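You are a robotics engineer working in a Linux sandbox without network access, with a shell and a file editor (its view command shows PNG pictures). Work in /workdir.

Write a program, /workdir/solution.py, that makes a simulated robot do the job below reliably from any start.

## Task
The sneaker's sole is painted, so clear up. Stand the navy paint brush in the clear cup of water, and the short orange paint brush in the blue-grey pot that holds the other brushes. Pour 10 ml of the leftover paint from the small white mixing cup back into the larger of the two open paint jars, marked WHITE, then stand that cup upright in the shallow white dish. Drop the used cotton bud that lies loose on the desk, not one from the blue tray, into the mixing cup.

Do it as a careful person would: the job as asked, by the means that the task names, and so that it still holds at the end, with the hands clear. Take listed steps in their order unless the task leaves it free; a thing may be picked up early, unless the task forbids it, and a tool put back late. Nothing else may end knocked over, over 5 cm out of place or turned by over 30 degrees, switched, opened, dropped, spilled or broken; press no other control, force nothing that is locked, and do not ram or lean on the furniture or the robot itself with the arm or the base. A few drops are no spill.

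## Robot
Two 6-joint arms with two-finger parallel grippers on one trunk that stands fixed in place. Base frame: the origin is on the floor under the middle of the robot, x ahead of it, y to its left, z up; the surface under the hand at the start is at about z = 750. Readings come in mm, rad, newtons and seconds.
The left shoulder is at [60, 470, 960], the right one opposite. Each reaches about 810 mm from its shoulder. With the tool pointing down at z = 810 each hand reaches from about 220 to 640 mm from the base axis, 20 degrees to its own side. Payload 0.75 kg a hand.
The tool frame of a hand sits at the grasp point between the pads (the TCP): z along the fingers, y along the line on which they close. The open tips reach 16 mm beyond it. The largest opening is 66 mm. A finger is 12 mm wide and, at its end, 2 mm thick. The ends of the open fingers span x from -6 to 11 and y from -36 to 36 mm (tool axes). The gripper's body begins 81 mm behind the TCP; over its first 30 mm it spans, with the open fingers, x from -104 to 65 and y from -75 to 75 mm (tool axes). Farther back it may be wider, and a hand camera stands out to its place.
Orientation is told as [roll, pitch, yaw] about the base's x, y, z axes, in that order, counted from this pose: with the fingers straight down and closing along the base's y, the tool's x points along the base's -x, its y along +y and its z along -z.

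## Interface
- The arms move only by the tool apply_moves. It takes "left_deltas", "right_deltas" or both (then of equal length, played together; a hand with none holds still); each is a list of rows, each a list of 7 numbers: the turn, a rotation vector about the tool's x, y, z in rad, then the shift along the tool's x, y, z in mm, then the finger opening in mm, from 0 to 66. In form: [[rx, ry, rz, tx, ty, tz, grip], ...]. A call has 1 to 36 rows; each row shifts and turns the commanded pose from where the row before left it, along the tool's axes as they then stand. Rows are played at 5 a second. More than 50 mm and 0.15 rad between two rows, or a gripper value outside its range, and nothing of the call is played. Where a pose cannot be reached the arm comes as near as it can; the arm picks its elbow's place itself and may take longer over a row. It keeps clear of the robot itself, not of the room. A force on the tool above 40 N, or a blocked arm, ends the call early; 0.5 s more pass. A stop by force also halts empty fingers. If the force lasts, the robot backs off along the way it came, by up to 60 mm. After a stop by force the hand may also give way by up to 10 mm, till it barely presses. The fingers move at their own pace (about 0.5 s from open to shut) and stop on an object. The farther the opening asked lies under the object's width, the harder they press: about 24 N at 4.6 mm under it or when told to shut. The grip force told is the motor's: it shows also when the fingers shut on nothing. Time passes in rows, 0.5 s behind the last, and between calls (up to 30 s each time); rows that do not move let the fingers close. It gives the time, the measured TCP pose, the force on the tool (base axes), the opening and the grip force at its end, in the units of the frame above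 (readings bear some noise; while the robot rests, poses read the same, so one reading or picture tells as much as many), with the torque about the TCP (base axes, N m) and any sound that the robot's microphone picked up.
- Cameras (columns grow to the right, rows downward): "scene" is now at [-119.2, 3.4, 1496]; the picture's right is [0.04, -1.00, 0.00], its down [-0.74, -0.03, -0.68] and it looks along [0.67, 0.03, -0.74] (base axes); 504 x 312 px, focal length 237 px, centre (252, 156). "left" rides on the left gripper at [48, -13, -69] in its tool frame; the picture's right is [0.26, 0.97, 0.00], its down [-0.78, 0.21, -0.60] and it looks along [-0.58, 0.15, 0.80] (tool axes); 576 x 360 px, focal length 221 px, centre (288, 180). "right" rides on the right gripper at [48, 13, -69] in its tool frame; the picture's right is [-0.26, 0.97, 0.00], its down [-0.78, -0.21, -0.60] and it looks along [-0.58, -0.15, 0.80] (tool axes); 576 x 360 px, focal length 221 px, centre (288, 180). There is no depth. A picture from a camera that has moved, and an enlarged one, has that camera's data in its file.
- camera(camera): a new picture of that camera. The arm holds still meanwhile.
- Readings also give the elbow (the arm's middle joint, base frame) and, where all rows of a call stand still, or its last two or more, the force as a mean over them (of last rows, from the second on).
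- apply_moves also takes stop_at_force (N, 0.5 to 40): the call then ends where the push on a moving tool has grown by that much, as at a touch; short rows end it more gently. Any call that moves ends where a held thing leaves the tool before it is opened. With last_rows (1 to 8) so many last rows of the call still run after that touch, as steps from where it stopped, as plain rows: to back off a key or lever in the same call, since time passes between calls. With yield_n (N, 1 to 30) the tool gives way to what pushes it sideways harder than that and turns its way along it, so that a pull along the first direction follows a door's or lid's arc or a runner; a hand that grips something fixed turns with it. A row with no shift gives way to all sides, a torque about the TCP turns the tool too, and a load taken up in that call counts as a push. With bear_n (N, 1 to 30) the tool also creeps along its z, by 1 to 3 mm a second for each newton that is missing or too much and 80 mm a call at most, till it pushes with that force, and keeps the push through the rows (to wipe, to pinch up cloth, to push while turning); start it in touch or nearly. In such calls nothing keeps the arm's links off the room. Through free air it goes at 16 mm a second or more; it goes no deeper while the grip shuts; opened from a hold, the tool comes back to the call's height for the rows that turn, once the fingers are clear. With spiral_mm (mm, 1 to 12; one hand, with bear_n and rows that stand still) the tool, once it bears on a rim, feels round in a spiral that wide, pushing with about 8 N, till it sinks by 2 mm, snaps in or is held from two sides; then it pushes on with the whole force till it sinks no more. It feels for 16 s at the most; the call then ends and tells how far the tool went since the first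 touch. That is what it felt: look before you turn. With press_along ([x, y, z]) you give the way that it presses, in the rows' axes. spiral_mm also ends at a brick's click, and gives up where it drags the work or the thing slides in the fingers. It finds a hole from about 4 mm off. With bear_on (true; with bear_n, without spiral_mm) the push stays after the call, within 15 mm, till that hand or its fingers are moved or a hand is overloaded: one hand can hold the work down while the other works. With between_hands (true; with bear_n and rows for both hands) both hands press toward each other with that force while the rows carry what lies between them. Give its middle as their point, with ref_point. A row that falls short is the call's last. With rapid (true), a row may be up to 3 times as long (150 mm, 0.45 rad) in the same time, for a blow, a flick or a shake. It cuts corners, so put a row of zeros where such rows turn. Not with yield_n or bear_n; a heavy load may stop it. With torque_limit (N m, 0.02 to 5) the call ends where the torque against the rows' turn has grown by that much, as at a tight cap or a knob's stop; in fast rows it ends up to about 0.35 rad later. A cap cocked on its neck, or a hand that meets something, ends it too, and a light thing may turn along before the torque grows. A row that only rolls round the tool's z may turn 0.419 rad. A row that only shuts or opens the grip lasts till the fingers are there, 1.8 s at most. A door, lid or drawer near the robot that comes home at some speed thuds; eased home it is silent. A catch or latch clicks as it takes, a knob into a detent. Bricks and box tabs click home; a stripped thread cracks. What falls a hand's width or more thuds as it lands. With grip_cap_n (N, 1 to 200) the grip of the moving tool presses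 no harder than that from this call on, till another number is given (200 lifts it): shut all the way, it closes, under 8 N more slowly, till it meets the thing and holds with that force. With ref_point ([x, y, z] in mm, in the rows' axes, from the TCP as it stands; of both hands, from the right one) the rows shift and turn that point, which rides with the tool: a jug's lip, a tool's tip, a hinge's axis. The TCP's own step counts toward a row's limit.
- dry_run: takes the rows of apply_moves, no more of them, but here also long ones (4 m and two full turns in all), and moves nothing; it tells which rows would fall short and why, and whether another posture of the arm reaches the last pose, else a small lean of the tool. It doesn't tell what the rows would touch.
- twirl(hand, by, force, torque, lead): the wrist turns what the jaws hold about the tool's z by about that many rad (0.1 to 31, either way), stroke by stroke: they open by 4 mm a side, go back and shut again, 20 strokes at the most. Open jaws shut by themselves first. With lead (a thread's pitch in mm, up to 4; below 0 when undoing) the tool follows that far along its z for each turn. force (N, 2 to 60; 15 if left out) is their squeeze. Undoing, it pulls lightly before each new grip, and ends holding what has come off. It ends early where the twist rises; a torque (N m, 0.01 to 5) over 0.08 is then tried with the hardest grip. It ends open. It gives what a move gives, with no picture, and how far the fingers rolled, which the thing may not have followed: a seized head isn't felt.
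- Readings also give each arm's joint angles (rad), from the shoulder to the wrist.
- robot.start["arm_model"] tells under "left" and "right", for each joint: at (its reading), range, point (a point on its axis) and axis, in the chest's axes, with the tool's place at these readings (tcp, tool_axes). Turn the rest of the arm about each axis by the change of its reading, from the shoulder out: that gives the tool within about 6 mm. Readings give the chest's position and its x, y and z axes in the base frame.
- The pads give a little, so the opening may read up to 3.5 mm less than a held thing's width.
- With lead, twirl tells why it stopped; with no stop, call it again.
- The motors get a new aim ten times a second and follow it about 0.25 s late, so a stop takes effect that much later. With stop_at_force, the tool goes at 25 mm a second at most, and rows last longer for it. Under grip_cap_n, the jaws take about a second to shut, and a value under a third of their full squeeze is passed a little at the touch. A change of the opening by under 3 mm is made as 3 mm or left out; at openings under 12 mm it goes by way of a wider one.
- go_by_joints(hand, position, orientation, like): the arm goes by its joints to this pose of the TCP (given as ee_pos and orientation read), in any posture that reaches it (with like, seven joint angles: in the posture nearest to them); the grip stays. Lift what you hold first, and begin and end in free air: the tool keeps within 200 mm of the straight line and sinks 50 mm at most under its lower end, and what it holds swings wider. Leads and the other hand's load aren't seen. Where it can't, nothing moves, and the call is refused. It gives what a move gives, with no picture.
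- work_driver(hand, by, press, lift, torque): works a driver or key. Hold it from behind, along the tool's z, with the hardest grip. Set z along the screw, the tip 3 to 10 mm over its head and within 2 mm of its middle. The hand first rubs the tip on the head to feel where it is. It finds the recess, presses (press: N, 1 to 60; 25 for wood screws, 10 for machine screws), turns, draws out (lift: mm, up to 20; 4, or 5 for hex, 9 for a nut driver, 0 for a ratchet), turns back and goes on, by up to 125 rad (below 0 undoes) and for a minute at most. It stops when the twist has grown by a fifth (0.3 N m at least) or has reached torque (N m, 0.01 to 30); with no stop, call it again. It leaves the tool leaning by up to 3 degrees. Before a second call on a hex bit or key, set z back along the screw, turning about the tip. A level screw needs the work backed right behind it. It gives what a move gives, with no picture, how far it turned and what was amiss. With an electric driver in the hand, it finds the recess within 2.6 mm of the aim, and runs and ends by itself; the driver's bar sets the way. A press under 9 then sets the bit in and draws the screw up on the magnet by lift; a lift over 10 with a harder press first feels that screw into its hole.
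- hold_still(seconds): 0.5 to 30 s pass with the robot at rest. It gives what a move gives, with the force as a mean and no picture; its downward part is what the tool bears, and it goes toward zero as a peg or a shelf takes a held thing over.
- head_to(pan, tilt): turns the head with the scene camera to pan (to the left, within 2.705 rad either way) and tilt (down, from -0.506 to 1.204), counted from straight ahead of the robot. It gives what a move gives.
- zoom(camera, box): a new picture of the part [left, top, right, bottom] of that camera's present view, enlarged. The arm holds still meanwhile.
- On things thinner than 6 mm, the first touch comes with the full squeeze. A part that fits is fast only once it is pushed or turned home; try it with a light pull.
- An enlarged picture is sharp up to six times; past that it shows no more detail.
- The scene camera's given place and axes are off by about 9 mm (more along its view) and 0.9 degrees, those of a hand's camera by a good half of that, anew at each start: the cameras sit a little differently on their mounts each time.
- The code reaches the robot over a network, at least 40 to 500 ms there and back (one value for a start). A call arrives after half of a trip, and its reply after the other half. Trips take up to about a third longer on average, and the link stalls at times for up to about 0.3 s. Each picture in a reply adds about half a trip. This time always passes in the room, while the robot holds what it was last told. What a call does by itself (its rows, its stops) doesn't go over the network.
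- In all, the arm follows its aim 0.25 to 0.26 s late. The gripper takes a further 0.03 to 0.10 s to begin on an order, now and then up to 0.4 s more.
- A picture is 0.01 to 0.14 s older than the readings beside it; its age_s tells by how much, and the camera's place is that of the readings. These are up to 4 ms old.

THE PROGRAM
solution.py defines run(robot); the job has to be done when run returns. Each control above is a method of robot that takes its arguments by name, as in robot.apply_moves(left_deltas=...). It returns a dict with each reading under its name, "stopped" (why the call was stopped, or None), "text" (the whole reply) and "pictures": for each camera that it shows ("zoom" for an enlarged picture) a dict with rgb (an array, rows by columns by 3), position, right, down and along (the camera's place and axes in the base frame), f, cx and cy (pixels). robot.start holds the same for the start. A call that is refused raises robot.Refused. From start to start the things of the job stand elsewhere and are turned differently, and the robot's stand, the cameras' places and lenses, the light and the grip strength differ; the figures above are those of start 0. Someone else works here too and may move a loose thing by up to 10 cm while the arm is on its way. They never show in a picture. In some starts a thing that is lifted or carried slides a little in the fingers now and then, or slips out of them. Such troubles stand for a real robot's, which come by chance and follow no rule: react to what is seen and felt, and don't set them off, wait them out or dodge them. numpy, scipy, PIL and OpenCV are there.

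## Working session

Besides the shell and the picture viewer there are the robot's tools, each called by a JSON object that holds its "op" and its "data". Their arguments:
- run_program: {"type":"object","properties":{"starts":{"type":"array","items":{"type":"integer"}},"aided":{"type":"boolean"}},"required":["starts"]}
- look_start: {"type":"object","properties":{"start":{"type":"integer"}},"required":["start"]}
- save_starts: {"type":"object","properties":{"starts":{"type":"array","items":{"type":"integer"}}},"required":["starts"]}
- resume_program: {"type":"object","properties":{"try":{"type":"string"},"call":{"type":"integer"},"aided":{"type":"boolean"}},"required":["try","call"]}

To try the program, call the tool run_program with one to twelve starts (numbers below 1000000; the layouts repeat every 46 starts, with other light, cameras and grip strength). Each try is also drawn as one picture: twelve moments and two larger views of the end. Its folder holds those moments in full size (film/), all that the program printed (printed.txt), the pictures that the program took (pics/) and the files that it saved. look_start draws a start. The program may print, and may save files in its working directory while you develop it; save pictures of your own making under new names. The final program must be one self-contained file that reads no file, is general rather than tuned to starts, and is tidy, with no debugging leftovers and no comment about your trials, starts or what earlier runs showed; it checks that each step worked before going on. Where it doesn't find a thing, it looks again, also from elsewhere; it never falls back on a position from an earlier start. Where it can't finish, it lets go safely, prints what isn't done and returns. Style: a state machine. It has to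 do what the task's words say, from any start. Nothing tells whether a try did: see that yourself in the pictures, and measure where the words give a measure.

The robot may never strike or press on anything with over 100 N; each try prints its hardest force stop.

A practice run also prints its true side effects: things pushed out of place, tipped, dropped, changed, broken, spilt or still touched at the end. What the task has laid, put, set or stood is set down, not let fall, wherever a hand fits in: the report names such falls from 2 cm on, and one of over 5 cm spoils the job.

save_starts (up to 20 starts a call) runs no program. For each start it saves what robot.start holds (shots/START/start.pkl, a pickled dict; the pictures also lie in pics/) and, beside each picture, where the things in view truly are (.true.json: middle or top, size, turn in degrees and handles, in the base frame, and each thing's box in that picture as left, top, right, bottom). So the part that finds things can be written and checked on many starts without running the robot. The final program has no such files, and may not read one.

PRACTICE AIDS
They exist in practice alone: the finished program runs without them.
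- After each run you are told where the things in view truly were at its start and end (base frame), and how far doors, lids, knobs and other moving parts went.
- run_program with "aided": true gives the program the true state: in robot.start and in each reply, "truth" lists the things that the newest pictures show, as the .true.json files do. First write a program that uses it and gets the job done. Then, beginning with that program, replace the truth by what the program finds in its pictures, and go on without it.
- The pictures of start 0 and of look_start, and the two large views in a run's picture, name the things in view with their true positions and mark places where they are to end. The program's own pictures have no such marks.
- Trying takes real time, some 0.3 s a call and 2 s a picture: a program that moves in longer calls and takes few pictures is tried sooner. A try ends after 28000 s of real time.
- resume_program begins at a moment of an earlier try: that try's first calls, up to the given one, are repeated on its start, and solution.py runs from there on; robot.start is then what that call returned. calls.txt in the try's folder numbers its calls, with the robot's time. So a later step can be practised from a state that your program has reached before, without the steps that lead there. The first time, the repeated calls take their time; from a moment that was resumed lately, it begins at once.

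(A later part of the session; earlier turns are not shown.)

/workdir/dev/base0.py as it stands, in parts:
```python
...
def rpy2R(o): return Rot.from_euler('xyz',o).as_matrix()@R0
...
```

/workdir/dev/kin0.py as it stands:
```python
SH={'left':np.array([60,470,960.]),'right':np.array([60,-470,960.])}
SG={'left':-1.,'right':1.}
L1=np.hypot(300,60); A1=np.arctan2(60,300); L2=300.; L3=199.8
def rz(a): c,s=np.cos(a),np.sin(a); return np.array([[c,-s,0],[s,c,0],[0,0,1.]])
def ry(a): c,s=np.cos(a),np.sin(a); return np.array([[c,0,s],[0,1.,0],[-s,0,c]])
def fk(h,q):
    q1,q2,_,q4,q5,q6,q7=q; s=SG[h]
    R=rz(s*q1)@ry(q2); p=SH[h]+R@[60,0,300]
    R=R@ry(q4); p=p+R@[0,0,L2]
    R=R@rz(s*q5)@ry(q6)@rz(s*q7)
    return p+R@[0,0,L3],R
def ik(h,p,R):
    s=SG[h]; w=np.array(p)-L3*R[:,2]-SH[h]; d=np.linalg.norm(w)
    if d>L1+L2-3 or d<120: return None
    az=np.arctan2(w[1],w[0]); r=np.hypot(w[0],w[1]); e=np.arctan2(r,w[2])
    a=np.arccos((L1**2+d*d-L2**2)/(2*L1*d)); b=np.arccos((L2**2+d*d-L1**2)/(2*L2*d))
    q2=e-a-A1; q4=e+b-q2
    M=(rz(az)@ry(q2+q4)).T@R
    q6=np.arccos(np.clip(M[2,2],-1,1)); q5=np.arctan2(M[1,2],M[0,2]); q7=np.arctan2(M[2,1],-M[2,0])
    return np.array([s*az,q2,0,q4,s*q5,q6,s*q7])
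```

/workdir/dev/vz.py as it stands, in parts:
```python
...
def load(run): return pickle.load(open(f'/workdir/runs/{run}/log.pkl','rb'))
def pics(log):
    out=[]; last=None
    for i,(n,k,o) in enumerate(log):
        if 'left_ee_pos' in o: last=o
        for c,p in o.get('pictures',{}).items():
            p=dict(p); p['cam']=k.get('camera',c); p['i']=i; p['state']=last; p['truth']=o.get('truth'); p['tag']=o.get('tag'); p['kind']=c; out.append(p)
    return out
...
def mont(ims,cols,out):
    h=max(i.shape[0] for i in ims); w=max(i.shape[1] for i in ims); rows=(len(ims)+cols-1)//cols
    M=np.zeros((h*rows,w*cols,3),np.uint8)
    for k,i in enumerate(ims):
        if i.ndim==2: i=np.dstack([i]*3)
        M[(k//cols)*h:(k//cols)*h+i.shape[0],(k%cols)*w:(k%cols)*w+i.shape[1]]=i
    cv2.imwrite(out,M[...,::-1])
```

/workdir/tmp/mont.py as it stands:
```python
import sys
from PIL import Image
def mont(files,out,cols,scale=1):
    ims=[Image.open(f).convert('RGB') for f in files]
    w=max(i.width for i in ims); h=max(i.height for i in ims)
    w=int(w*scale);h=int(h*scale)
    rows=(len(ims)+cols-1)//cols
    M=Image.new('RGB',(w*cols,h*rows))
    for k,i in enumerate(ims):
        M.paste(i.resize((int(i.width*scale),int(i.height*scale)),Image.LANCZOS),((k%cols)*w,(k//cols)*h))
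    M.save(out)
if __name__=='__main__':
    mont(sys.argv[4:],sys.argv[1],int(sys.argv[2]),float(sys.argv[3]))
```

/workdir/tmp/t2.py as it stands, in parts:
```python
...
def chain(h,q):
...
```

```bash
cd /workdir; cut -c1-150 runs/005_start0/printed.txt | sed 's/None \[\]//; s/right t//; s/g 66.0.*//' | head -135; ls runs/005_start0/pics
```

```text
1  left t 2.2 err [ 1.  -0.5 -4.4] [-0.5  0.8 -0.1] F [12.0, 0.8, 5.1] 
2   3.5 err [-3.   5.2  4.9] [-0.1  0.1  0.1] F [5.0, 8.6, 4.2] 
3   4.7 err [-1.2  5.4  6.2] [ 0.7 -0.5  0.2] F [1.2, 4.1, 5.0] 
4 step  5.4 err [-1.   4.7  6.1] [ 0.8 -0.5  0.2] F [1.1, 3.9, 5.7] 
5 step  6.2 err [-0.4  3.7  6.4] [ 0.6 -0.4  0.2] F [-0.4, 1.5, 5.7] 
6 step  7.0 err [0.4 4.  7. ] [ 0.7 -0.5  0.2] F [1.3, 3.3, 5.6] 
7 step  7.7 err [0.8 2.9 3.6] [ 0.6 -0.4  0.2] F [-2.1, -2.9, 2.3] 
8 step  8.5 err [-0.2  1.2  0.8] [0.1 0.  0.2] F [-1.6, -2.2, -0.9] 
9 step  9.3 err [-0.9  0.4 -2.1] [-0.1  0.1  0.2] F [-3.9, -4.0, -2.6] 
10 step  10.0 err [-1.4 -0.4 -5.3] [-0.4  0.3  0.2] F [-2.6, -3.3, -4.7] 
11 step  10.8 err [-2.7 -2.3 -7.8] [-0.9  0.7  0.2] F [-5.4, -5.1, -6.5] 
12 step  11.5 err [-3.2 -3.  -9.8] [-1.2  0.9  0.2] F [-2.9, -4.8, -7.9] 
13 step  12.3 err [ -3.3  -3.5 -12.2] [-1.4  1.   0.2] F [-1.6, -2.2, -9.4] 
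14 step  13.1 err [ -3.6  -4.  -12.4] [-1.5  1.1  0.2] F [-2.6, -1.3, -9.1] 
15 step  13.8 err [ -3.   -3.8 -12.7] [-1.4  1.   0.2] F [-0.4, 0.5, -9.4] 
16 step  14.6 err [-2.7 -3.4 -8.9] [-1.3  1.   0.2] F [0.9, 0.7, -5.7] 
17 step  15.4 err [-1.9 -2.3 -5.7] [-1.   0.7  0.2] F [2.6, 3.5, -3.4] 
18 step  16.1 err [-0.8 -0.8 -2.7] [-0.6  0.5  0.2] F [2.5, 5.3, 0.5] 
19 step  16.9 err [-0.2  0.3  0.4] [-0.3  0.2  0.2] F [2.1, 3.7, 0.5] 
20 step  17.6 err [0.9 1.8 3.4] [ 0.2 -0.1  0.2] F [4.7, 7.1, 3.3] 
21 step  18.4 err [1.3 2.3 5.1] [ 0.5 -0.3  0.2] F [3.7, 5.8, 4.6] 
22 step  19.2 err [2.6 2.  3.4] [ 0.5 -0.3  0.3] F [3.8, 5.7, 4.1] 
23 step  19.9 err [1.1 1.8 1.3] [ 0.2 -0.1  0.3] F [5.2, 7.0, 2.9] 
24 step  20.7 err [ 0.6  1.  -0.7] [-0.   0.1  0.3] F [6.6, 8.4, 1.2] 
25 step  21.4 err [-1.8  0.4 -0.9] [-0.1  0.1  0.2] F [0.0, 1.5, -0.7] 
26 step  22.2 err [-2.3 -0.9 -1. ] [-0.1  0.1  0.2] F [-5.0, -5.3, -1.5] 
27 step  23.0 err [-2.7 -1.4  0.9] [0.  0.  0.2] F [-8.8, -11.8, -1.1] 
28 step  23.7 err [-3.3 -1.2  1.9] [ 0.2 -0.1  0.2] F [-9.9, -13.6, 0.6] 
29 step  24.5 err [-3.  -0.6  2.8] [ 0.3 -0.1  0.2] F [-10.1, -14.1, 0.6] 
30 step  25.3 err [-2.6  0.3  3.1] [ 0.3 -0.2  0.2] F [-10.7, -13.9, 0.6] 
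31 step  26.0 err [-2.2  0.   3.4] [ 0.3 -0.1  0.2] F [-10.7, -14.0, 1.7] 
32 step  26.8 err [-1.9 -0.5  2.7] [ 0.3 -0.1  0.2] F [-11.1, -13.6, 0.9] 
33 step  27.6 err [-1.6 -0.5  2.9] [ 0.3 -0.1  0.2] F [-11.1, -13.0, 0.9] 
34 step  28.3 err [0.9 0.2 3. ] [ 0.3 -0.1  0.3] F [-1.5, -3.3, 2.3] 
35 step  29.1 err [2.1 1.2 3. ] [ 0.3 -0.1  0.3] F [3.7, 2.9, 1.9] 
36 step  29.8 err [1.6 0.5 0.9] [-0.   0.1  0.3] F [7.5, 8.7, 1.5] 
37 step  30.6 err [ 2.2  0.3 -0.5] [-0.2  0.2  0.3] F [7.6, 8.7, 0.2] 
38 step  31.4 err [ 1.8  0.8 -1.7] [-0.3  0.3  0.3] F [7.8, 10.4, -1.2] 
39 step  32.1 err [ 1.4 -0.2 -4.3] [-0.5  0.5  0.3] F [9.1, 12.5, -2.3] 
[300.6, -120.9, 825.5] [-0.01, 0.009, 0.005] [6.8, 9.5, -3.1] [0.967, 0.456, 0.0, 1.752, 0.002, 0.948, 0.958]
[300.2, -121.1, 825.5] [-0.01, 0.009, 0.005] [6.3, 7.9, -2.6] [0.967, 0.454, 0.0, 1.754, 0.002, 0.948, 0.958]
[300.1, -121.1, 825.6] [-0.009, 0.009, 0.005] [5.7, 5.5, -2.5] [0.967, 0.454, 0.0, 1.754, 0.002, 0.948, 0.958]
43   44.1 err [4.1 6.4 4.6] [ 0.7 -0.4 -0.1] F [1.6, 0.9, 6.1] g 20.6 0.1 
45 press 780  44.9 err [3.7 5.7 7.5] [ 0.8 -0.4 -0.1] F [1.7, 4.2, 5.8] g 20.6 0.1 
46 press 776  45.7 err [3.7 5.9 8. ] [ 0.8 -0.5 -0.1] F [2.3, 4.2, 6.0] g 20.6 0.0 
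47 press 772  46.5 err [3.4 5.5 7.6] [ 0.8 -0.4 -0.1] F [2.9, 3.8, 5.9] g 20.6 0.1 
48 press 768  47.2 err [3.2 5.3 7.2] [ 0.8 -0.4 -0.1] F [3.1, 4.7, 5.4] g 20.6 0.0 
49 press 764  48.0 err [3.1 5.  8.1] [ 0.8 -0.5 -0.1] F [2.5, 4.5, 5.4] g 20.6 0.1 
50 press 760  48.7 err [2.7 4.2 6.9] [ 0.6 -0.3 -0.1] F [0.6, 1.2, 6.1] g 20.6 0.0 
51 press 756  49.5 err [2.9 5.  9.9] [ 0.9 -0.4 -0.2] F [4.9, 6.2, 13.0] g 19.8 0.0 
52 press 752  50.3 err [ 3.   5.3 13.8] [ 1.  -0.5 -0.2] F [3.2, 5.0, 19.6] g 19.2 0.1 
53 press 748  51.0 err [ 3.1  5.7 17.9] [ 1.1 -0.6 -0.2] F [-1.0, 0.2, 28.0] g 18.6 0.2 
55   52.1 err [ -2.7  -3.1 -12.5] [-1.1  0.9 -0.2] F [1.8, 1.9, -9.1] g 20.6 0.2 
56   52.9 err [-0.9 -0.5 -1.8] [-0.4  0.4 -0.2] F [3.4, 4.9, -1.4] g 20.6 0.0 
57 touch  54.2 err [-0.1  1.  42.5] [ 0.   0.2 -0.2] F [-4.2, -5.3, -1.0] g 20.6 0.2 stopped in row 4 (right hand): the force on the tool chang
clock: 54.2
left_ee_pos: [299.2, 471.2, 1046.0]
left_orientation: [-0.01, 0.004, 0.004]
left_contact_force: [-3.1, -0.6, -2.5]
left_torque: [-0.09, -0.16, -0.01]
left_grip_width: 66.0
left_gripper_force: 0.1
left_joint angles: [-0.014, -0.393, 0.0, 2.011, 0.01, 1.527, -0.012]
left_elbow: [0.1, 469.0, 1260.1]
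right_ee_pos: [299.9, -119.0, 787.5]
right_orientation: [0.0, 0.003, -0.003]
right_contact_force: [-4.2, -5.3, -1.0]
right_torque: [0.26, -0.25, 0.03]
right_grip_width: 20.6
right_gripper_force: 0.2
right_joint angles: [0.97, 0.531, 0.0, 1.777, 0.003, 0.838, 0.97]
right_elbow: [174.9, -301.9, 1189.2]
right joints allow a turn about the tool's z of: [2.094, -4.014]
chest position: [0.1, 0.1, 959.9]
chest axes: [[1.0, 0.0, 0.0], [0.0, 1.0, 0.0], [0.0, 0.0, 1.0]]
head pan, tilt: [0.038, 0.829]
stopped in row 4 (right hand): the force on the tool changed by as much as was asked; the commanded pose now lies on the row's line, as far along as t
[299.9, -118.9, 787.5] [-2.9, -3.7, -1.5]
[296.4, -123.9, 815.9] [-3.2, -3.1, -9.0]
60   56.9 err [-2.1 -2.   0.2] [0.2 0.  0.3] F [-1.7, -0.6, -9.2] g 20.6 0.1 
61   58.1 err [-1.  -1.6  2.8] [ 0.4 -0.2  0.3] F [1.9, 3.4, -6.7] g 65.6 0.0 
63   59.1 err [-1.2 -1.8  3.3] [ 0.3 -0.2  0.3] F [-1.6, -2.3, -8.5] g 49.6 0.0 
65   60.2 err [-1.6 -1.8  4.1] [ 0.2 -0.1  0.3] F [-2.4, -2.9, -8.1] g 29.6 0.1 
67   61.3 err [-1.4 -1.5  4.5] [ 0.3 -0.2  0.3] F [-1.5, -1.6, -7.2] g 9.6 0.0 
69   62.3 err [-1.3 -1.5  4.6] [ 0.3 -0.2  0.3] F [2.2, 3.0, -6.8] g 0.0 16.7 
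72   63.7 err [-1.2 -1.3  5. ] [ 0.4 -0.2  0.3] F [2.6, 3.5, -4.3] 
73   65.8 err [-4.  -6.7 17.2] [ 1.2 -0.8  0.1] F [-12.9, -19.4, -5.0] 
74   67.0 err [ 2.   2.2 27.6] [ 2.1 -1.2  0.2] F [2.1, 5.1, 6.3] 
75 step  67.8 err [ 2.4  2.5 27. ] [ 2.2 -1.3  0.4] F [2.1, 4.2, 6.6] 
76 step  68.5 err [ 2.5  2.  28.3] [ 2.2 -1.3  0.2] F [2.3, 4.9, 5.5] 
77 step  69.3 err [ 2.7  2.3 28.3] [ 2.1 -1.4  0.2] F [1.8, 2.9, 6.9] 
78 step  70.1 err [ 2.7  2.2 25. ] [ 2.2 -1.3  0.2] F [-3.2, -5.3, 2.3] 
79 step  70.8 err [ 2.5  1.7 21.3] [ 2.  -1.2  0.2] F [-0.2, 0.3, 1.4] 
80 step  71.6 err [ 2.2  0.4 17. ] [ 1.4 -0.9  0.1] F [-3.6, -6.6, -0.4] 
81 step  72.3 err [ 1.6 -0.2 13.4] [ 1.2 -0.8  0.1] F [-4.2, -6.4, -2.0] 
82 step  73.1 err [ 1.2 -0.8  9.9] [ 0.9 -0.6  0. ] F [-3.2, -5.6, -3.6] 
83 step  73.9 err [ 0.6 -1.7  6.4] [ 0.5 -0.3 -0. ] F [-6.2, -10.7, -5.9] 
84 step  74.6 err [ 0.8 -2.1  4.2] [ 0.4 -0.2 -0. ] F [-5.3, -10.2, -7.1] 
85 step  75.4 err [ 0.6 -2.   2.1] [ 0.3 -0.1 -0. ] F [-4.6, -8.0, -6.4] 
86 step  76.2 err [ 0.5 -2.2 -0.1] [ 0.1 -0.1 -0. ] F [-3.0, -7.4, -7.9] 
87 step  76.9 err [ 0.6 -2.   3.3] [ 0.1 -0.1 -0. ] F [-0.2, -0.1, -4.3] 
88 step  77.7 err [ 0.9 -0.9  7.3] [ 0.4 -0.3  0.1] F [2.0, 2.7, -2.3] 
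89 step  78.5 err [ 1.5  0.1 11.6] [ 0.8 -0.5  0.1] F [7.9, 10.4, 0.7] 
90 step  79.2 err [ 2.1  1.1 15.3] [ 1.2 -0.8  0.1] F [6.8, 10.4, 2.8] 
91 step  80.0 err [ 2.2  1.2 18. ] [ 1.3 -0.8  0.1] F [2.1, 2.0, 2.2] 
92 step  80.7 err [ 2.5  2.2 22.2] [ 1.7 -1.1  0.2] F [2.0, 2.1, 3.7] 
93 step  81.5 err [ 4.4  2.1 20.3] [ 1.6 -1.   0.1] F [6.3, 9.5, 4.2] 
94 step  82.2 err [ 4.9  2.9 18.8] [ 1.5 -1.   0.1] F [5.6, 9.7, 3.4] 
95 step  83.0 err [ 3.2  3.1 15.4] [ 1.2 -0.8  0. ] F [7.9, 13.4, 3.4] 
96 step  83.8 err [-0.4  2.9 14.6] [ 1.1 -0.7  0.2] F [0.5, 1.2, -0.4] 
97 step  84.5 err [-1.4  1.9 14.3] [ 1.1 -0.7  0.2] F [-3.7, -3.8, -2.0] 
98 step  85.3 err [-1.7  1.5 16.6] [ 1.2 -0.9  0.2] F [-10.2, -15.6, -2.7] 
99 step  86.1 err [-1.1  0.8 18.8] [ 1.5 -0.9  0.3] F [-11.6, -17.8, -1.9] 
100 step  86.8 err [-1.3  1.3 22.3] [ 1.7 -1.1  0.3] F [-12.8, -19.1, -0.8] 
101 step  87.6 err [-0.6  1.2 22.3] [ 1.7 -1.1  0.3] F [-13.3, -19.7, -1.8] 
102 step  88.3 err [-1.3  0.9 22. ] [ 1.7 -1.1  0.2] F [-14.2, -19.8, -0.7] 
103 step  89.1 err [-1.8  1.5 22.2] [ 1.6 -1.   0.2] F [-13.2, -19.4, -1.4] 
104 step  89.9 err [-1.9  0.9 22.7] [ 1.6 -1.   0.3] F [-14.1, -20.7, -2.4] 
105 step  90.6 err [ 1.6  0.9 22.7] [ 1.6 -1.   0.1] F [0.0, -1.6, 3.4] 
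106 step  91.4 err [ 1.8  2.1 21.3] [ 1.5 -0.9  0.1] F [6.6, 8.2, 4.0] 
107 step  92.3 err [ 1.9  1.5 17.6] [ 1.3 -0.8  0.1] F [7.6, 10.7, 3.7] 
108 step  93.0 err [ 1.9  1.3 13.9] [ 1.  -0.6  0.2] F [9.5, 13.4, 2.6] 
109 step  93.8 err [ 2.3  1.2 11. ] [ 0.9 -0.6  0.1] F [10.1, 15.4, 1.4] 
110 step  94.6 err [2.4 1.1 8.6] [ 0.7 -0.4  0.1] F [10.7, 16.5, 0.5] 
[402.0, 60.9, 908.3] [0.002, -0.712, 0.873] [7.7, 12.2, 0.1] [1.03, 0.621, 0.0, 1.323, -0.211, 0.501, 0.305]
[401.7, 60.8, 908.3] [0.002, -0.712, 0.875] [5.8, 9.5, -1.4] [1.031, 0.621, 0.0, 1.325, -0.211, 0.501, 0.305]
[401.1, 60.7, 908.4] [0.002, -0.712, 0.875] [4.6, 7.9, -0.7] [1.031, 0.62, 0.0, 1.326, -0.211, 0.501, 0.305]
114   107.5 err [ 0.  -0.8 -2.7] [-0.   0.1  0.7] F [-0.2, 0.5, -8.6] 
115  left t 110.7 err [-2.1  3.4 -3.2] [0.1 0.  0.6] F [-11.3, 5.5, -1.2] 
117   113.7 err [-0.3 -0.2  2.3] [ 0.1 -0.  -0.2] F [6.4, 7.6, -2.5] 
000_left.json
000_left.png
000_right.json
000_right.png
000_scene.json
000_scene.png
051_right.json
051_right.png
063_right.json
063_right.png
072_right.json
072_right.png
074_right.json
074_right.png
076_right.json
076_right.png
079_right.json
079_right.png
081_right.json
081_right.png
082_zoom.json
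082_zoom.png
135_left.json
135_left.png
138_left.json
138_left.png
139_scene.json
139_scene.png
140_zoom.json
140_zoom.png
```

```bash
cd /workdir; grep -h "^stopped" runs/005_start0/printed.txt; P=runs/005_start0/pics; python3 tmp/mont.py tmp/a.png 3 1.1 $P/051_right.png $P/063_right.png $P/072_right.png $P/076_right.png $P/079_right.png $P/081_right.png $P/082_zoom.png $P/135_left.png $P/138_left.png $P/139_scene.png $P/140_zoom.png
cat > tmp/t5.py <<'E'
import sys; sys.path.insert(0,'dev'); sys.path.insert(0,'tmp')
from gt import *
from t2 import chain
I=[0,1,3,4,5,6]
L=load('005_start0'); h='right'
X=[];Y=[]
for i,(n,k,o) in enumerate(L[:56]):
    if n=='apply_moves' and h+'_deltas' in k:
        qc=ik(h,*o['cmd'][h]); q=ik(h,o[h+'_ee_pos'],rpy2R(o[h+'_orientation']))
        J,tau,R=chain(h,q); t=J[:3].T@np.array(o[h+'_torque'])+J[3:].T@np.array(o[h+'_contact_force'])*180/np.pi/1000
        print(i,np.degrees(q-qc)[I],t); X.append(t); Y.append(np.degrees(q-qc)[I])
X=np.array(X);Y=np.array(Y)
for j in range(6):
    c=np.polyfit(X[:,j],Y[:,j],1); print(j,c,np.std(Y[:,j]-np.polyval(c,X[:,j])),Y[:,j].std())
E
python3 tmp/t5.py
```

```text
stopped in row 4 (right hand): the force on the tool changed by as much as was asked; the commanded pose now lies on the row's line, as far along as the tool got
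2 [ 0.71  0.33 -1.46  0.03  1.29  0.59] [ 0.21 -1.56 -3.7   0.14 -1.7   0.05]
3 [ 0.56 -0.55 -0.49 -0.05  0.18  0.36] [ 0.56 -2.38 -2.49  0.14 -0.56 -0.01]
4 [ 0.46 -0.67 -0.26  0.03 -0.02  0.2 ] [ 0.57 -2.57 -2.5   0.15 -0.43 -0.03]
5 [ 0.33 -0.65 -0.37 -0.01  0.32  0.16] [ 0.5  -2.21 -1.42  0.14  0.14 -0.  ]
6 [ 0.28 -0.7  -0.42 -0.05  0.27  0.13] [ 0.35 -2.5  -2.32  0.04 -0.35 -0.02]
7 [ 0.13 -0.34 -0.25 -0.01 -0.11 -0.03] [ 0.06 -0.87  0.43 -0.04  0.35 -0.02]
8 [ 0.08 -0.01 -0.18  0.08  0.09 -0.14] [ 0.09  0.41  0.92 -0.07  0.22 -0.06]
9 [ 0.12  0.29 -0.01  0.04 -0.12 -0.08] [ 0.44  1.44  2.31  0.1   0.7  -0.03]
10 [ 0.12  0.67  0.07  0.01 -0.25 -0.11] [ 0.12  2.18  2.34 -0.02  0.46  0.  ]
11 [ 0.1   0.94  0.2   0.06  0.   -0.11] [ 0.72  3.31  3.9   0.19  1.04 -0.05]
12 [ 0.09  1.22  0.19  0.09  0.1  -0.14] [-0.09  3.68  3.61 -0.13  0.7  -0.04]
13 [ 0.07  1.51  0.25  0.08 -0.05 -0.16] [ 0.05  3.94  2.89 -0.05  0.13 -0.02]
14 [ 0.07  1.5   0.32  0.06  0.02 -0.2 ] [0.58 3.81 2.79 0.19 0.12 0.01]
15 [ 0.03  1.51  0.37  0.03 -0.19 -0.16] [ 0.24  3.55  1.81  0.07 -0.46  0.02]
16 [ 0.02  1.16  0.08  0.06  0.39 -0.2 ] [-0.17  2.44  1.14 -0.1  -0.07  0.02]
17 [ 0.03  0.79 -0.03  0.02  0.43 -0.16] [-0.06  1.25 -0.44 -0.06 -0.53 -0.01]
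18 [-0.02  0.53 -0.28  0.12  0.52 -0.26] [ 0.42 -0.53 -1.88  0.09 -0.76 -0.03]
19 [ 0.06  0.16 -0.36 -0.03  0.54 -0.1 ] [ 0.18 -0.35 -1.31  0.01 -0.46 -0.03]
20 [ 0.04 -0.17 -0.5   0.    0.46 -0.2 ] [ 0.07 -2.11 -3.63 -0.02 -1.36 -0.01]
21 [ 0.   -0.47 -0.38  0.07  0.26 -0.21] [ 0.13 -2.43 -3.31 -0.02 -0.99 -0.03]
22 [-0.17 -0.21 -0.43  0.07  0.06 -0.49] [ 0.12 -2.24 -3.2  -0.09 -1.01 -0.09]
23 [-0.    0.04 -0.38  0.04  0.08 -0.32] [-0.11 -1.97 -3.6  -0.1  -1.36 -0.07]
24 [-0.04  0.29 -0.33  0.12  0.11 -0.4 ] [-0.32 -1.55 -3.98 -0.18 -1.79 -0.05]
25 [ 0.2   0.06  0.11  0.08 -0.06 -0.01] [ 0.32 -0.01 -0.44  0.15 -0.39  0.03]
26 [ 0.16 -0.14  0.48  0.08 -0.23 -0.06] [0.47 1.2  2.71 0.18 1.06 0.03]
27 [ 0.19 -0.5   0.67  0.   -0.16  0.02] [0.25 1.99 5.44 0.07 2.57 0.02]
28 [ 0.27 -0.75  0.87  0.   -0.32  0.1 ] [0.17 1.57 5.85 0.07 3.03 0.02]
29 [ 0.25 -0.8   0.74  0.09 -0.24  0.03] [ 0.14  1.56  5.95 -0.04  3.07 -0.04]
30 [ 0.29 -0.71  0.51  0.03 -0.14  0.1 ] [0.3  1.58 5.99 0.12 3.11 0.02]
31 [ 0.2  -0.72  0.47  0.09 -0.05 -0.02] [ 0.25  1.15  5.78  0.06  3.17 -0.  ]
32 [ 0.13 -0.68  0.57  0.09 -0.19 -0.1 ] [0.39 1.46 5.9  0.15 3.12 0.05]
33 [ 0.1  -0.68  0.52  0.1  -0.14 -0.13] [ 0.56  1.45  5.76  0.17  3.07 -0.01]
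34 [-0.12 -0.37 -0.04  0.1   0.12 -0.46] [-0.25 -0.51  0.78 -0.23  0.74 -0.07]
35 [-0.17 -0.14 -0.45  0.09  0.29 -0.51] [-0.48 -1.41 -2.16 -0.29 -0.92 -0.08]
36 [-0.18  0.14 -0.46  0.11  0.39 -0.53] [-0.36 -1.76 -4.26 -0.25 -1.92 -0.09]
37 [-0.24  0.46 -0.68  0.06  0.55 -0.57] [-0.43 -1.27 -4.02 -0.29 -1.98 -0.07]
38 [-0.17  0.65 -0.75  0.08  0.49 -0.51] [-0.12 -0.84 -4.22 -0.16 -2.24 -0.07]
39 [-0.23  0.95 -0.65  0.16  0.42 -0.61] [-0.13 -0.79 -4.98 -0.11 -2.79 -0.04]
43 [ 0.01  0.11 -1.38  0.08  0.47  0.07] [-0.24 -2.51 -1.66 -0.25  0.05 -0.11]
45 [-0.03 -0.44 -1.09  0.17  0.64 -0.03] [ 0.49 -2.93 -2.75  0.07 -0.57 -0.07]
46 [ 0.03 -0.52 -1.07  0.04  0.64  0.11] [ 0.25 -3.05 -2.89 -0.01 -0.59 -0.05]
47 [-0.02 -0.53 -0.97  0.17  0.61 -0.02] [-0.02 -3.03 -2.87 -0.15 -0.6  -0.09]
48 [-0.01 -0.53 -0.87  0.17  0.51 -0.02] [ 0.11 -3.02 -3.13 -0.1  -0.79 -0.07]
49 [ 0.02 -0.73 -0.72  0.04  0.49  0.11] [ 0.31 -2.93 -2.92 -0.06 -0.68 -0.1 ]
50 [-0.04 -0.58 -0.71  0.17  0.6  -0.04] [ 0.14 -2.52 -1.5  -0.05  0.07 -0.06]
51 [-0.03 -1.02 -0.62  0.27  0.66 -0.05] [-0.09 -6.68 -5.61 -0.12 -1.18 -0.14]
52 [ 0.01 -1.57 -0.59  0.18  1.06  0.05] [ 0.17 -9.07 -6.16  0.09 -0.74 -0.09]
53 [ 0.02 -2.14 -0.55  0.2   1.46  0.11] [  0.45 -11.27  -5.17   0.29   0.68  -0.04]
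55 [ 0.01  1.7  -0.01  0.15 -0.23  0.08] [-0.11  3.05  0.61 -0.12 -0.89 -0.06]
0 [0.37 0.02] 0.15035026939507257 0.1839992089944935
1 [0.19 0.09] 0.5661164189564811 0.8100564927571106
2 [ 0.13 -0.17] 0.28600414113950323 0.545719515906167
3 [-0.1   0.07] 0.06396808064661175 0.06549937367536925
4 [-0.14  0.24] 0.3366831445855556 0.39306881144617556
5 [ 1.77 -0.04] 0.22477356948023722 0.23746284128593514
```

View /workdir/tmp/a.png

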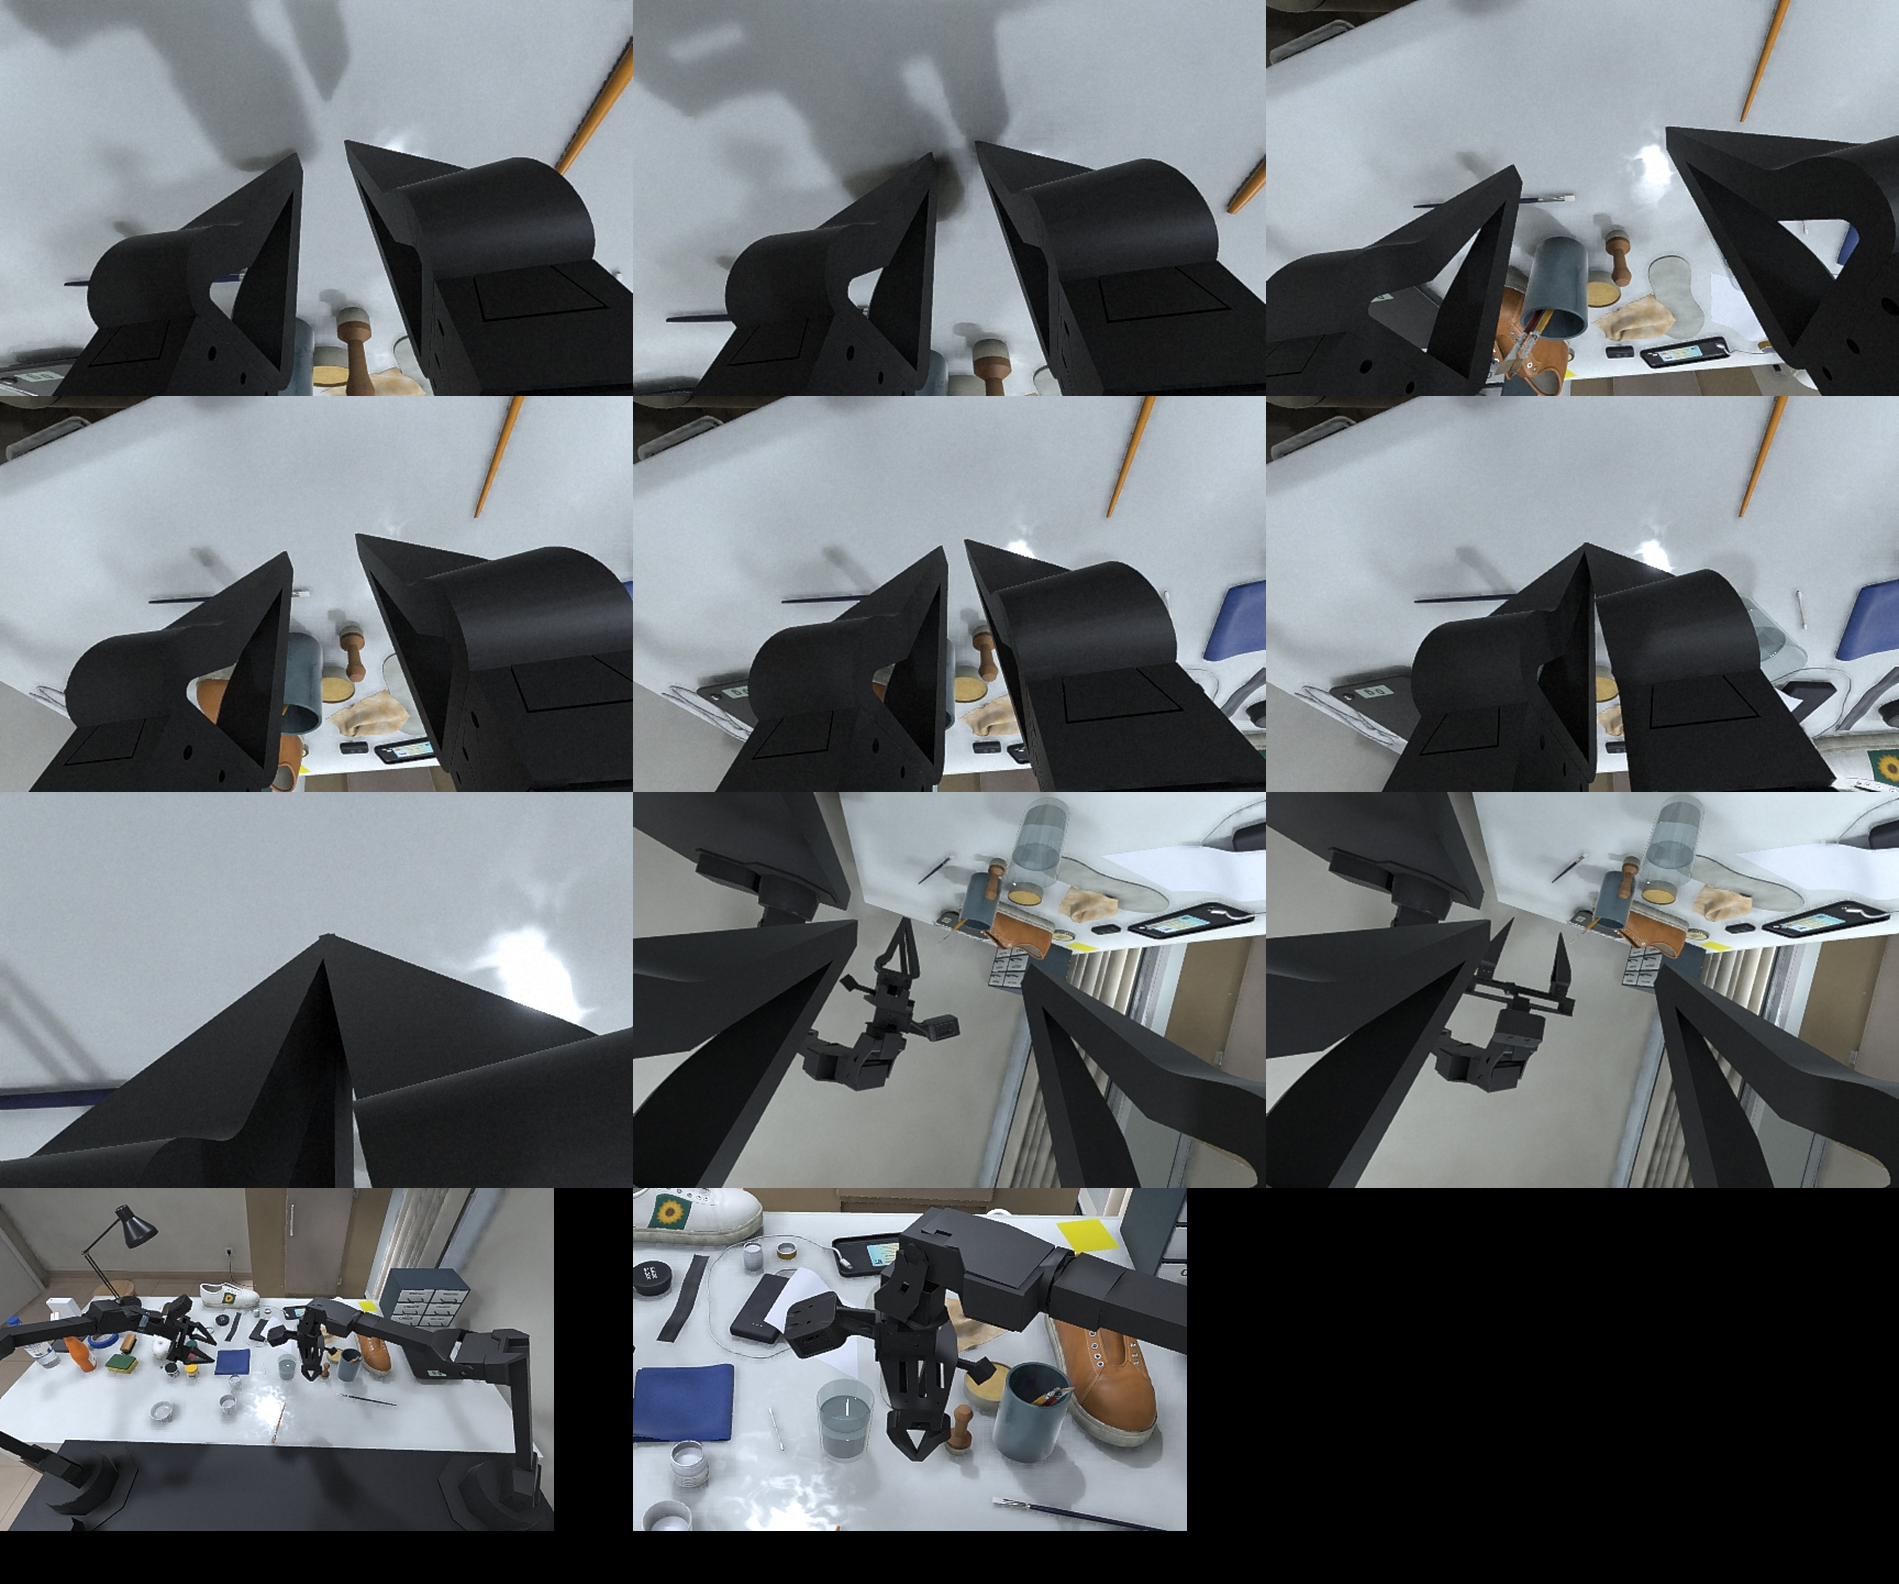

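```bash
cd /workdir; cat > tmp/t6.py <<'E'
import sys; sys.path.insert(0,'dev')
from gt import *
ims=[]
for s in(0,1,2,3,6,9):
    d=pickle.load(open(f'shots/{s}/start.pkl','rb'))
    for h in('left','right'):
        ims.append(cv2.resize(d['pictures'][h]['rgb'][80:240,150:430],None,fx=2.2,fy=2.2,interpolation=cv2.INTER_CUBIC))
mont(ims,3,'tmp/a.png')
def outline(rgb):
    g=cv2.resize(rgb.max(2),None,fx=4,fy=4,interpolation=cv2.INTER_CUBIC); m=(g<0.55*np.percentile(rgb.max(2),80)).astype(np.uint8)
    m=cv2.morphologyEx(m,cv2.MORPH_OPEN,np.ones((3,3)))
    cs,_=cv2.findContours(m,cv2.RETR_EXTERNAL,cv2.CHAIN_APPROX_NONE)
    for c in cs:
        if cv2.contourArea(c)>50000:
            a=(cv2.approxPolyDP(c,3,True)[:,0]+.5)/4
            print('   ',[tuple(x.tolist()) for x in a if 80<x[0]<500 and 90<x[1]<215])
for p in pics(load('005_start0')):
    if p['cam']=='right' and p['kind']!='zoom': print(p['i'],p['state']['right_grip_width']); outline(p['rgb'])
for p in pics(load('004_start0'))[:8]:
    if p['cam']=='left' and p['kind']!='zoom': print(p['i'],p['state']['left_grip_width']); outline(p['rgb'])
E
python3 tmp/t6.py
```

```text
0 66.0
    [(225.625, 149.625), (221.875, 150.375), (117.125, 210.125), (113.625, 211.125), (112.375, 212.875), (228.375, 197.625), (232.125, 199.125), (233.125, 201.375), (236.625, 201.875), (238.875, 207.375), (242.625, 206.125), (246.375, 202.875), (239.375, 198.125), (229.125, 195.375), (229.375, 190.375), (230.875, 188.125), (231.875, 189.625), (230.625, 190.875), (231.625, 191.875), (235.125, 191.875), (234.875, 190.125), (235.875, 189.625), (237.125, 192.375), (239.875, 194.125), (237.875, 195.875), (247.125, 201.375), (247.875, 200.375), (245.125, 197.625), (248.375, 198.625), (249.375, 196.375), (249.125, 193.875), (245.125, 191.875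), (242.625, 188.625), (241.125, 189.375), (240.625, 187.375), (236.625, 186.875), (235.125, 184.375), (233.125, 183.625), (233.125, 186.125), (230.375, 186.625), (233.375, 166.125)]
    [(487.875, 124.625), (491.625, 122.375), (480.625, 124.875), (377.375, 115.625), (364.625, 115.625), (365.375, 135.625), (368.375, 143.375)]
    []
44 20.6
    [(268.625, 135.875), (266.875, 134.625), (261.375, 134.625), (257.125, 137.375), (253.375, 137.875), (250.625, 139.875), (248.625, 139.625), (247.375, 141.375), (241.375, 143.125), (230.125, 142.625), (218.875, 147.375), (217.625, 149.625), (219.875, 150.875), (219.625, 154.125), (227.375, 155.625), (235.875, 154.625), (241.625, 155.375), (161.125, 210.125), (123.625, 213.875), (122.125, 213.375), (122.125, 210.625), (119.875, 210.625), (118.625, 208.375), (116.625, 210.125), (113.375, 204.875), (111.875, 205.125), (109.625, 203.375), (108.875, 206.125), (110.625, 206.875), (109.875, 208.375), (112.375, 210.375), (116.375, 210.875), (117.375, 213.625), (120.625, 214.375), (275.625, 155.375), (271.125, 140.125)]
    [(488.125, 145.375), (478.875, 143.375), (466.625, 143.375), (425.625, 154.375), (414.125, 150.375), (361.375, 138.625), (318.625, 127.625), (313.375, 128.375), (317.375, 148.375)]
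54 18.6
    [(296.125, 147.125), (293.375, 145.875), (293.625, 144.375), (291.625, 143.625), (291.375, 141.875), (286.375, 136.625), (281.375, 135.875), (280.125, 136.875), (280.125, 135.375), (277.875, 134.875), (277.625, 133.375), (268.625, 133.625), (268.375, 130.375), (262.875, 132.375), (264.625, 130.125), (263.375, 130.125), (262.625, 128.375), (259.875, 128.125), (258.625, 129.625), (256.375, 129.125), (253.375, 134.125), (253.875, 136.125), (246.625, 136.625), (246.625, 138.375), (248.625, 139.125), (246.625, 141.125), (246.125, 139.375), (243.125, 137.125), (239.625, 138.625), (240.125, 140.625), (235.875, 141.375), (237.875, 142.625), (237.125, 144.375), (232.625, 143.875), (227.125, 148.625), (224.625, 148.625), (222.375, 150.375), (215.125, 150.625), (213.375, 153.125), (210.125, 152.875), (204.625, 155.875), (203.375, 154.625), (199.125, 158.375), (194.875, 159.875), (191.625, 165.125), (191.875, 168.625), (202.875, 182.375), (165.375, 208.875), (124.125, 214.375), (274.875, 213.625), (276.375, 201.625), (285.625, 199.375), (293.375, 191.875), (293.375, 190.375), (296.625, 187.125), (296.375, 185.625), (299.875, 180.625), (301.375, 174.625), (301.125, 169.125), (298.625, 163.375), (298.625, 159.125), (297.375, 158.375), (297.875, 157.125), (299.375, 157.125), (299.375, 155.625), (296.375, 154.375), (295.375, 150.375)]
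    [(312.125, 118.375), (313.125, 122.875), (312.375, 123.625), (311.125, 122.625), (304.875, 127.375), (306.125, 138.375), (308.125, 140.125), (306.875, 141.875), (312.375, 148.625), (314.625, 148.125), (317.125, 153.625), (494.125, 153.625), (480.625, 146.625), (471.375, 144.625), (457.625, 145.375), (421.375, 155.375), (410.125, 151.375), (363.625, 140.625), (328.125, 130.625), (326.875, 129.375), (329.625, 127.875), (327.875, 126.625), (329.125, 125.375), (327.125, 124.125), (327.125, 122.375), (330.625, 121.125), (325.625, 119.875), (324.125, 116.625), (324.875, 114.875), (323.375, 115.625), (323.875, 117.625), (321.875, 117.875), (321.375, 120.625), (317.375, 121.375), (316.375, 120.125), (313.875, 120.375)]
62 65.6
    []
    [(271.375, 181.875), (265.375, 182.125), (257.125, 180.625), (248.625, 182.875), (247.875, 179.875), (231.875, 180.375), (233.125, 165.125), (226.375, 151.125), (224.125, 149.875), (161.125, 184.875), (134.625, 187.375), (134.625, 188.875), (152.875, 188.625), (152.375, 190.375), (277.625, 214.125), (274.875, 212.625), (272.625, 214.625), (271.875, 214.125), (272.875, 213.375), (271.125, 211.375), (263.875, 208.625), (260.625, 210.375), (259.875, 208.375), (257.875, 208.375), (257.125, 209.625), (254.125, 210.125), (252.125, 212.625), (249.625, 211.875), (249.375, 212.875), (251.375, 213.125), (225.875, 212.375), (230.125, 185.625)]
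    [(364.125, 115.625), (364.625, 135.375), (388.125, 116.625)]
    []
64 49.6
    [(271.625, 181.875), (257.625, 180.875), (251.375, 182.875), (247.875, 182.125), (247.875, 179.875), (246.125, 179.125), (247.875, 161.875), (241.375, 146.875), (238.375, 146.375), (175.375, 183.625), (135.625, 187.125), (135.375, 188.625), (165.875, 187.625), (166.625, 188.875), (279.625, 213.625), (278.125, 213.625), (275.625, 213.125), (273.375, 214.625), (272.125, 210.625), (267.375, 209.875), (265.625, 210.875), (262.375, 208.375), (261.125, 208.375), (260.875, 209.625), (257.875, 208.625), (254.125, 211.875), (251.625, 212.875), (250.125, 212.125), (245.625, 214.375), (245.375, 184.625), (246.375, 183.625)]
    [(345.875, 120.125), (347.625, 139.375), (356.625, 157.375), (356.625, 159.375), (499.875, 139.625), (348.875, 119.375)]
    []
66 29.6
    [(260.625, 141.375), (256.125, 142.625), (193.625, 182.375), (135.875, 186.875), (135.875, 188.375), (185.375, 186.875), (185.125, 188.125), (146.625, 213.375), (277.125, 213.875), (272.375, 214.625), (272.125, 213.875), (274.625, 213.375), (268.625, 212.625), (267.625, 210.375), (264.625, 212.375), (263.625, 210.375), (264.625, 183.875), (266.125, 182.375), (266.625, 157.125)]
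    [(323.375, 125.625), (325.375, 139.625), (328.375, 150.375), (495.625, 137.375), (447.875, 149.875), (431.625, 145.625), (326.875, 125.125)]
    []
68 9.6
    [(489.625, 202.625), (481.875, 185.625), (473.625, 173.875), (462.125, 161.625), (450.125, 153.625), (441.125, 150.625), (433.125, 150.375), (399.625, 159.375), (383.875, 153.375), (356.375, 146.625), (305.125, 130.375), (301.375, 131.375), (306.375, 152.625), (322.125, 203.625), (321.875, 207.875), (316.375, 207.875), (315.125, 208.875), (312.625, 207.875), (311.625, 210.625), (310.125, 208.375), (306.125, 210.625), (305.625, 212.125), (286.625, 153.375), (281.125, 136.375), (278.875, 136.625), (215.125, 180.625), (135.625, 186.625), (136.125, 188.375), (206.125, 185.625), (206.875, 186.625), (179.375, 206.125), (143.375, 210.375)]
    []
70 0.0
    [(437.875, 193.625), (433.375, 185.375), (421.375, 169.375), (412.625, 161.625), (403.125, 157.625), (398.625, 157.625), (374.375, 164.375), (357.375, 157.875), (352.625, 159.375), (344.625, 152.625), (293.375, 133.375), (289.875, 133.625), (228.625, 179.625), (135.375, 186.375), (135.625, 187.875), (150.375, 187.875), (211.875, 184.875), (220.625, 185.375), (200.375, 201.375), (167.375, 205.375), (159.625, 208.125), (152.125, 212.625)]
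    []
0 66.0
    [(361.875, 157.125), (352.625, 174.875), (365.375, 156.625)]
    [(203.625, 139.375), (204.125, 117.125), (200.875, 116.125), (117.375, 123.375), (107.875, 122.625), (105.125, 123.625), (102.875, 119.375), (98.375, 114.875), (94.625, 112.625), (92.125, 112.625), (84.625, 115.875), (83.625, 121.625)]
    []
4 66.0
    []
    [(82.125, 117.625), (83.375, 122.125), (163.625, 210.625), (167.625, 207.625), (188.625, 200.125), (184.375, 199.625), (177.375, 202.625), (175.125, 202.125), (174.375, 203.625), (171.625, 204.375), (170.375, 203.125), (183.625, 177.125), (185.875, 174.875), (186.625, 175.375), (185.875, 179.375), (192.875, 196.375), (189.875, 199.625), (194.875, 198.375), (202.375, 194.125), (200.125, 187.375), (197.375, 183.625), (197.625, 182.625), (199.125, 183.375), (198.875, 180.625), (196.375, 178.875), (197.375, 180.375), (196.375, 182.125), (188.375, 167.375), (203.625, 139.375), (204.125, 117.375), (199.625, 115.375), (190.375, 117.125), (160.125, 118.875)]
    [(365.125, 156.625), (362.125, 156.875), (352.875, 173.625), (361.625, 214.625)]
7 66.0
    [(361.875, 157.125), (352.875, 175.125), (365.375, 156.625)]
    [(203.875, 116.875), (192.625, 116.375), (169.625, 201.875), (173.125, 197.375), (192.625, 214.125), (173.125, 194.375), (203.625, 139.375)]
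    []
10 66.0
    [(361.875, 157.125), (352.875, 173.625), (496.375, 211.375), (492.875, 213.375), (364.375, 156.375)]
    [(182.625, 176.625), (191.625, 163.375), (192.375, 164.625), (191.375, 167.375), (192.625, 168.875), (205.125, 167.625), (213.125, 169.875), (216.375, 169.125), (218.125, 166.375), (219.625, 166.125), (222.125, 162.125), (222.125, 157.875), (221.125, 156.875), (217.125, 161.875), (210.625, 165.125), (206.375, 165.625), (206.375, 166.625), (198.875, 165.625), (191.875, 162.125), (203.625, 139.375), (204.875, 116.875), (202.625, 115.875), (190.375, 116.125), (152.125, 120.375)]
13 66.0
    [(204.125, 116.625), (200.375, 115.625), (185.625, 116.125), (185.375, 114.375), (183.375, 114.125), (180.125, 114.375), (182.625, 116.625), (141.625, 120.375), (140.125, 119.375), (138.625, 113.625), (132.875, 105.125), (203.625, 139.375)]
    [(461.125, 209.125), (459.875, 210.375), (365.125, 156.625), (362.625, 156.375), (352.625, 173.875), (358.125, 206.125), (359.875, 209.375)]
16 66.0
    [(190.375, 163.625), (193.375, 162.375), (192.375, 161.375), (199.375, 148.625), (200.875, 147.125), (202.875, 148.625), (206.375, 156.625), (205.875, 160.125), (207.375, 160.375), (207.375, 158.375), (211.375, 156.375), (202.625, 142.625), (203.625, 140.125), (205.125, 116.125), (197.875, 114.375), (194.125, 108.625), (190.625, 105.875), (192.625, 110.875), (196.875, 115.375), (188.625, 117.125), (184.375, 116.625), (109.375, 97.375), (86.875, 125.125), (85.875, 126.125)]
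    [(409.125, 180.125), (406.875, 180.125), (364.125, 156.625), (362.875, 156.625), (352.875, 173.875)]
```

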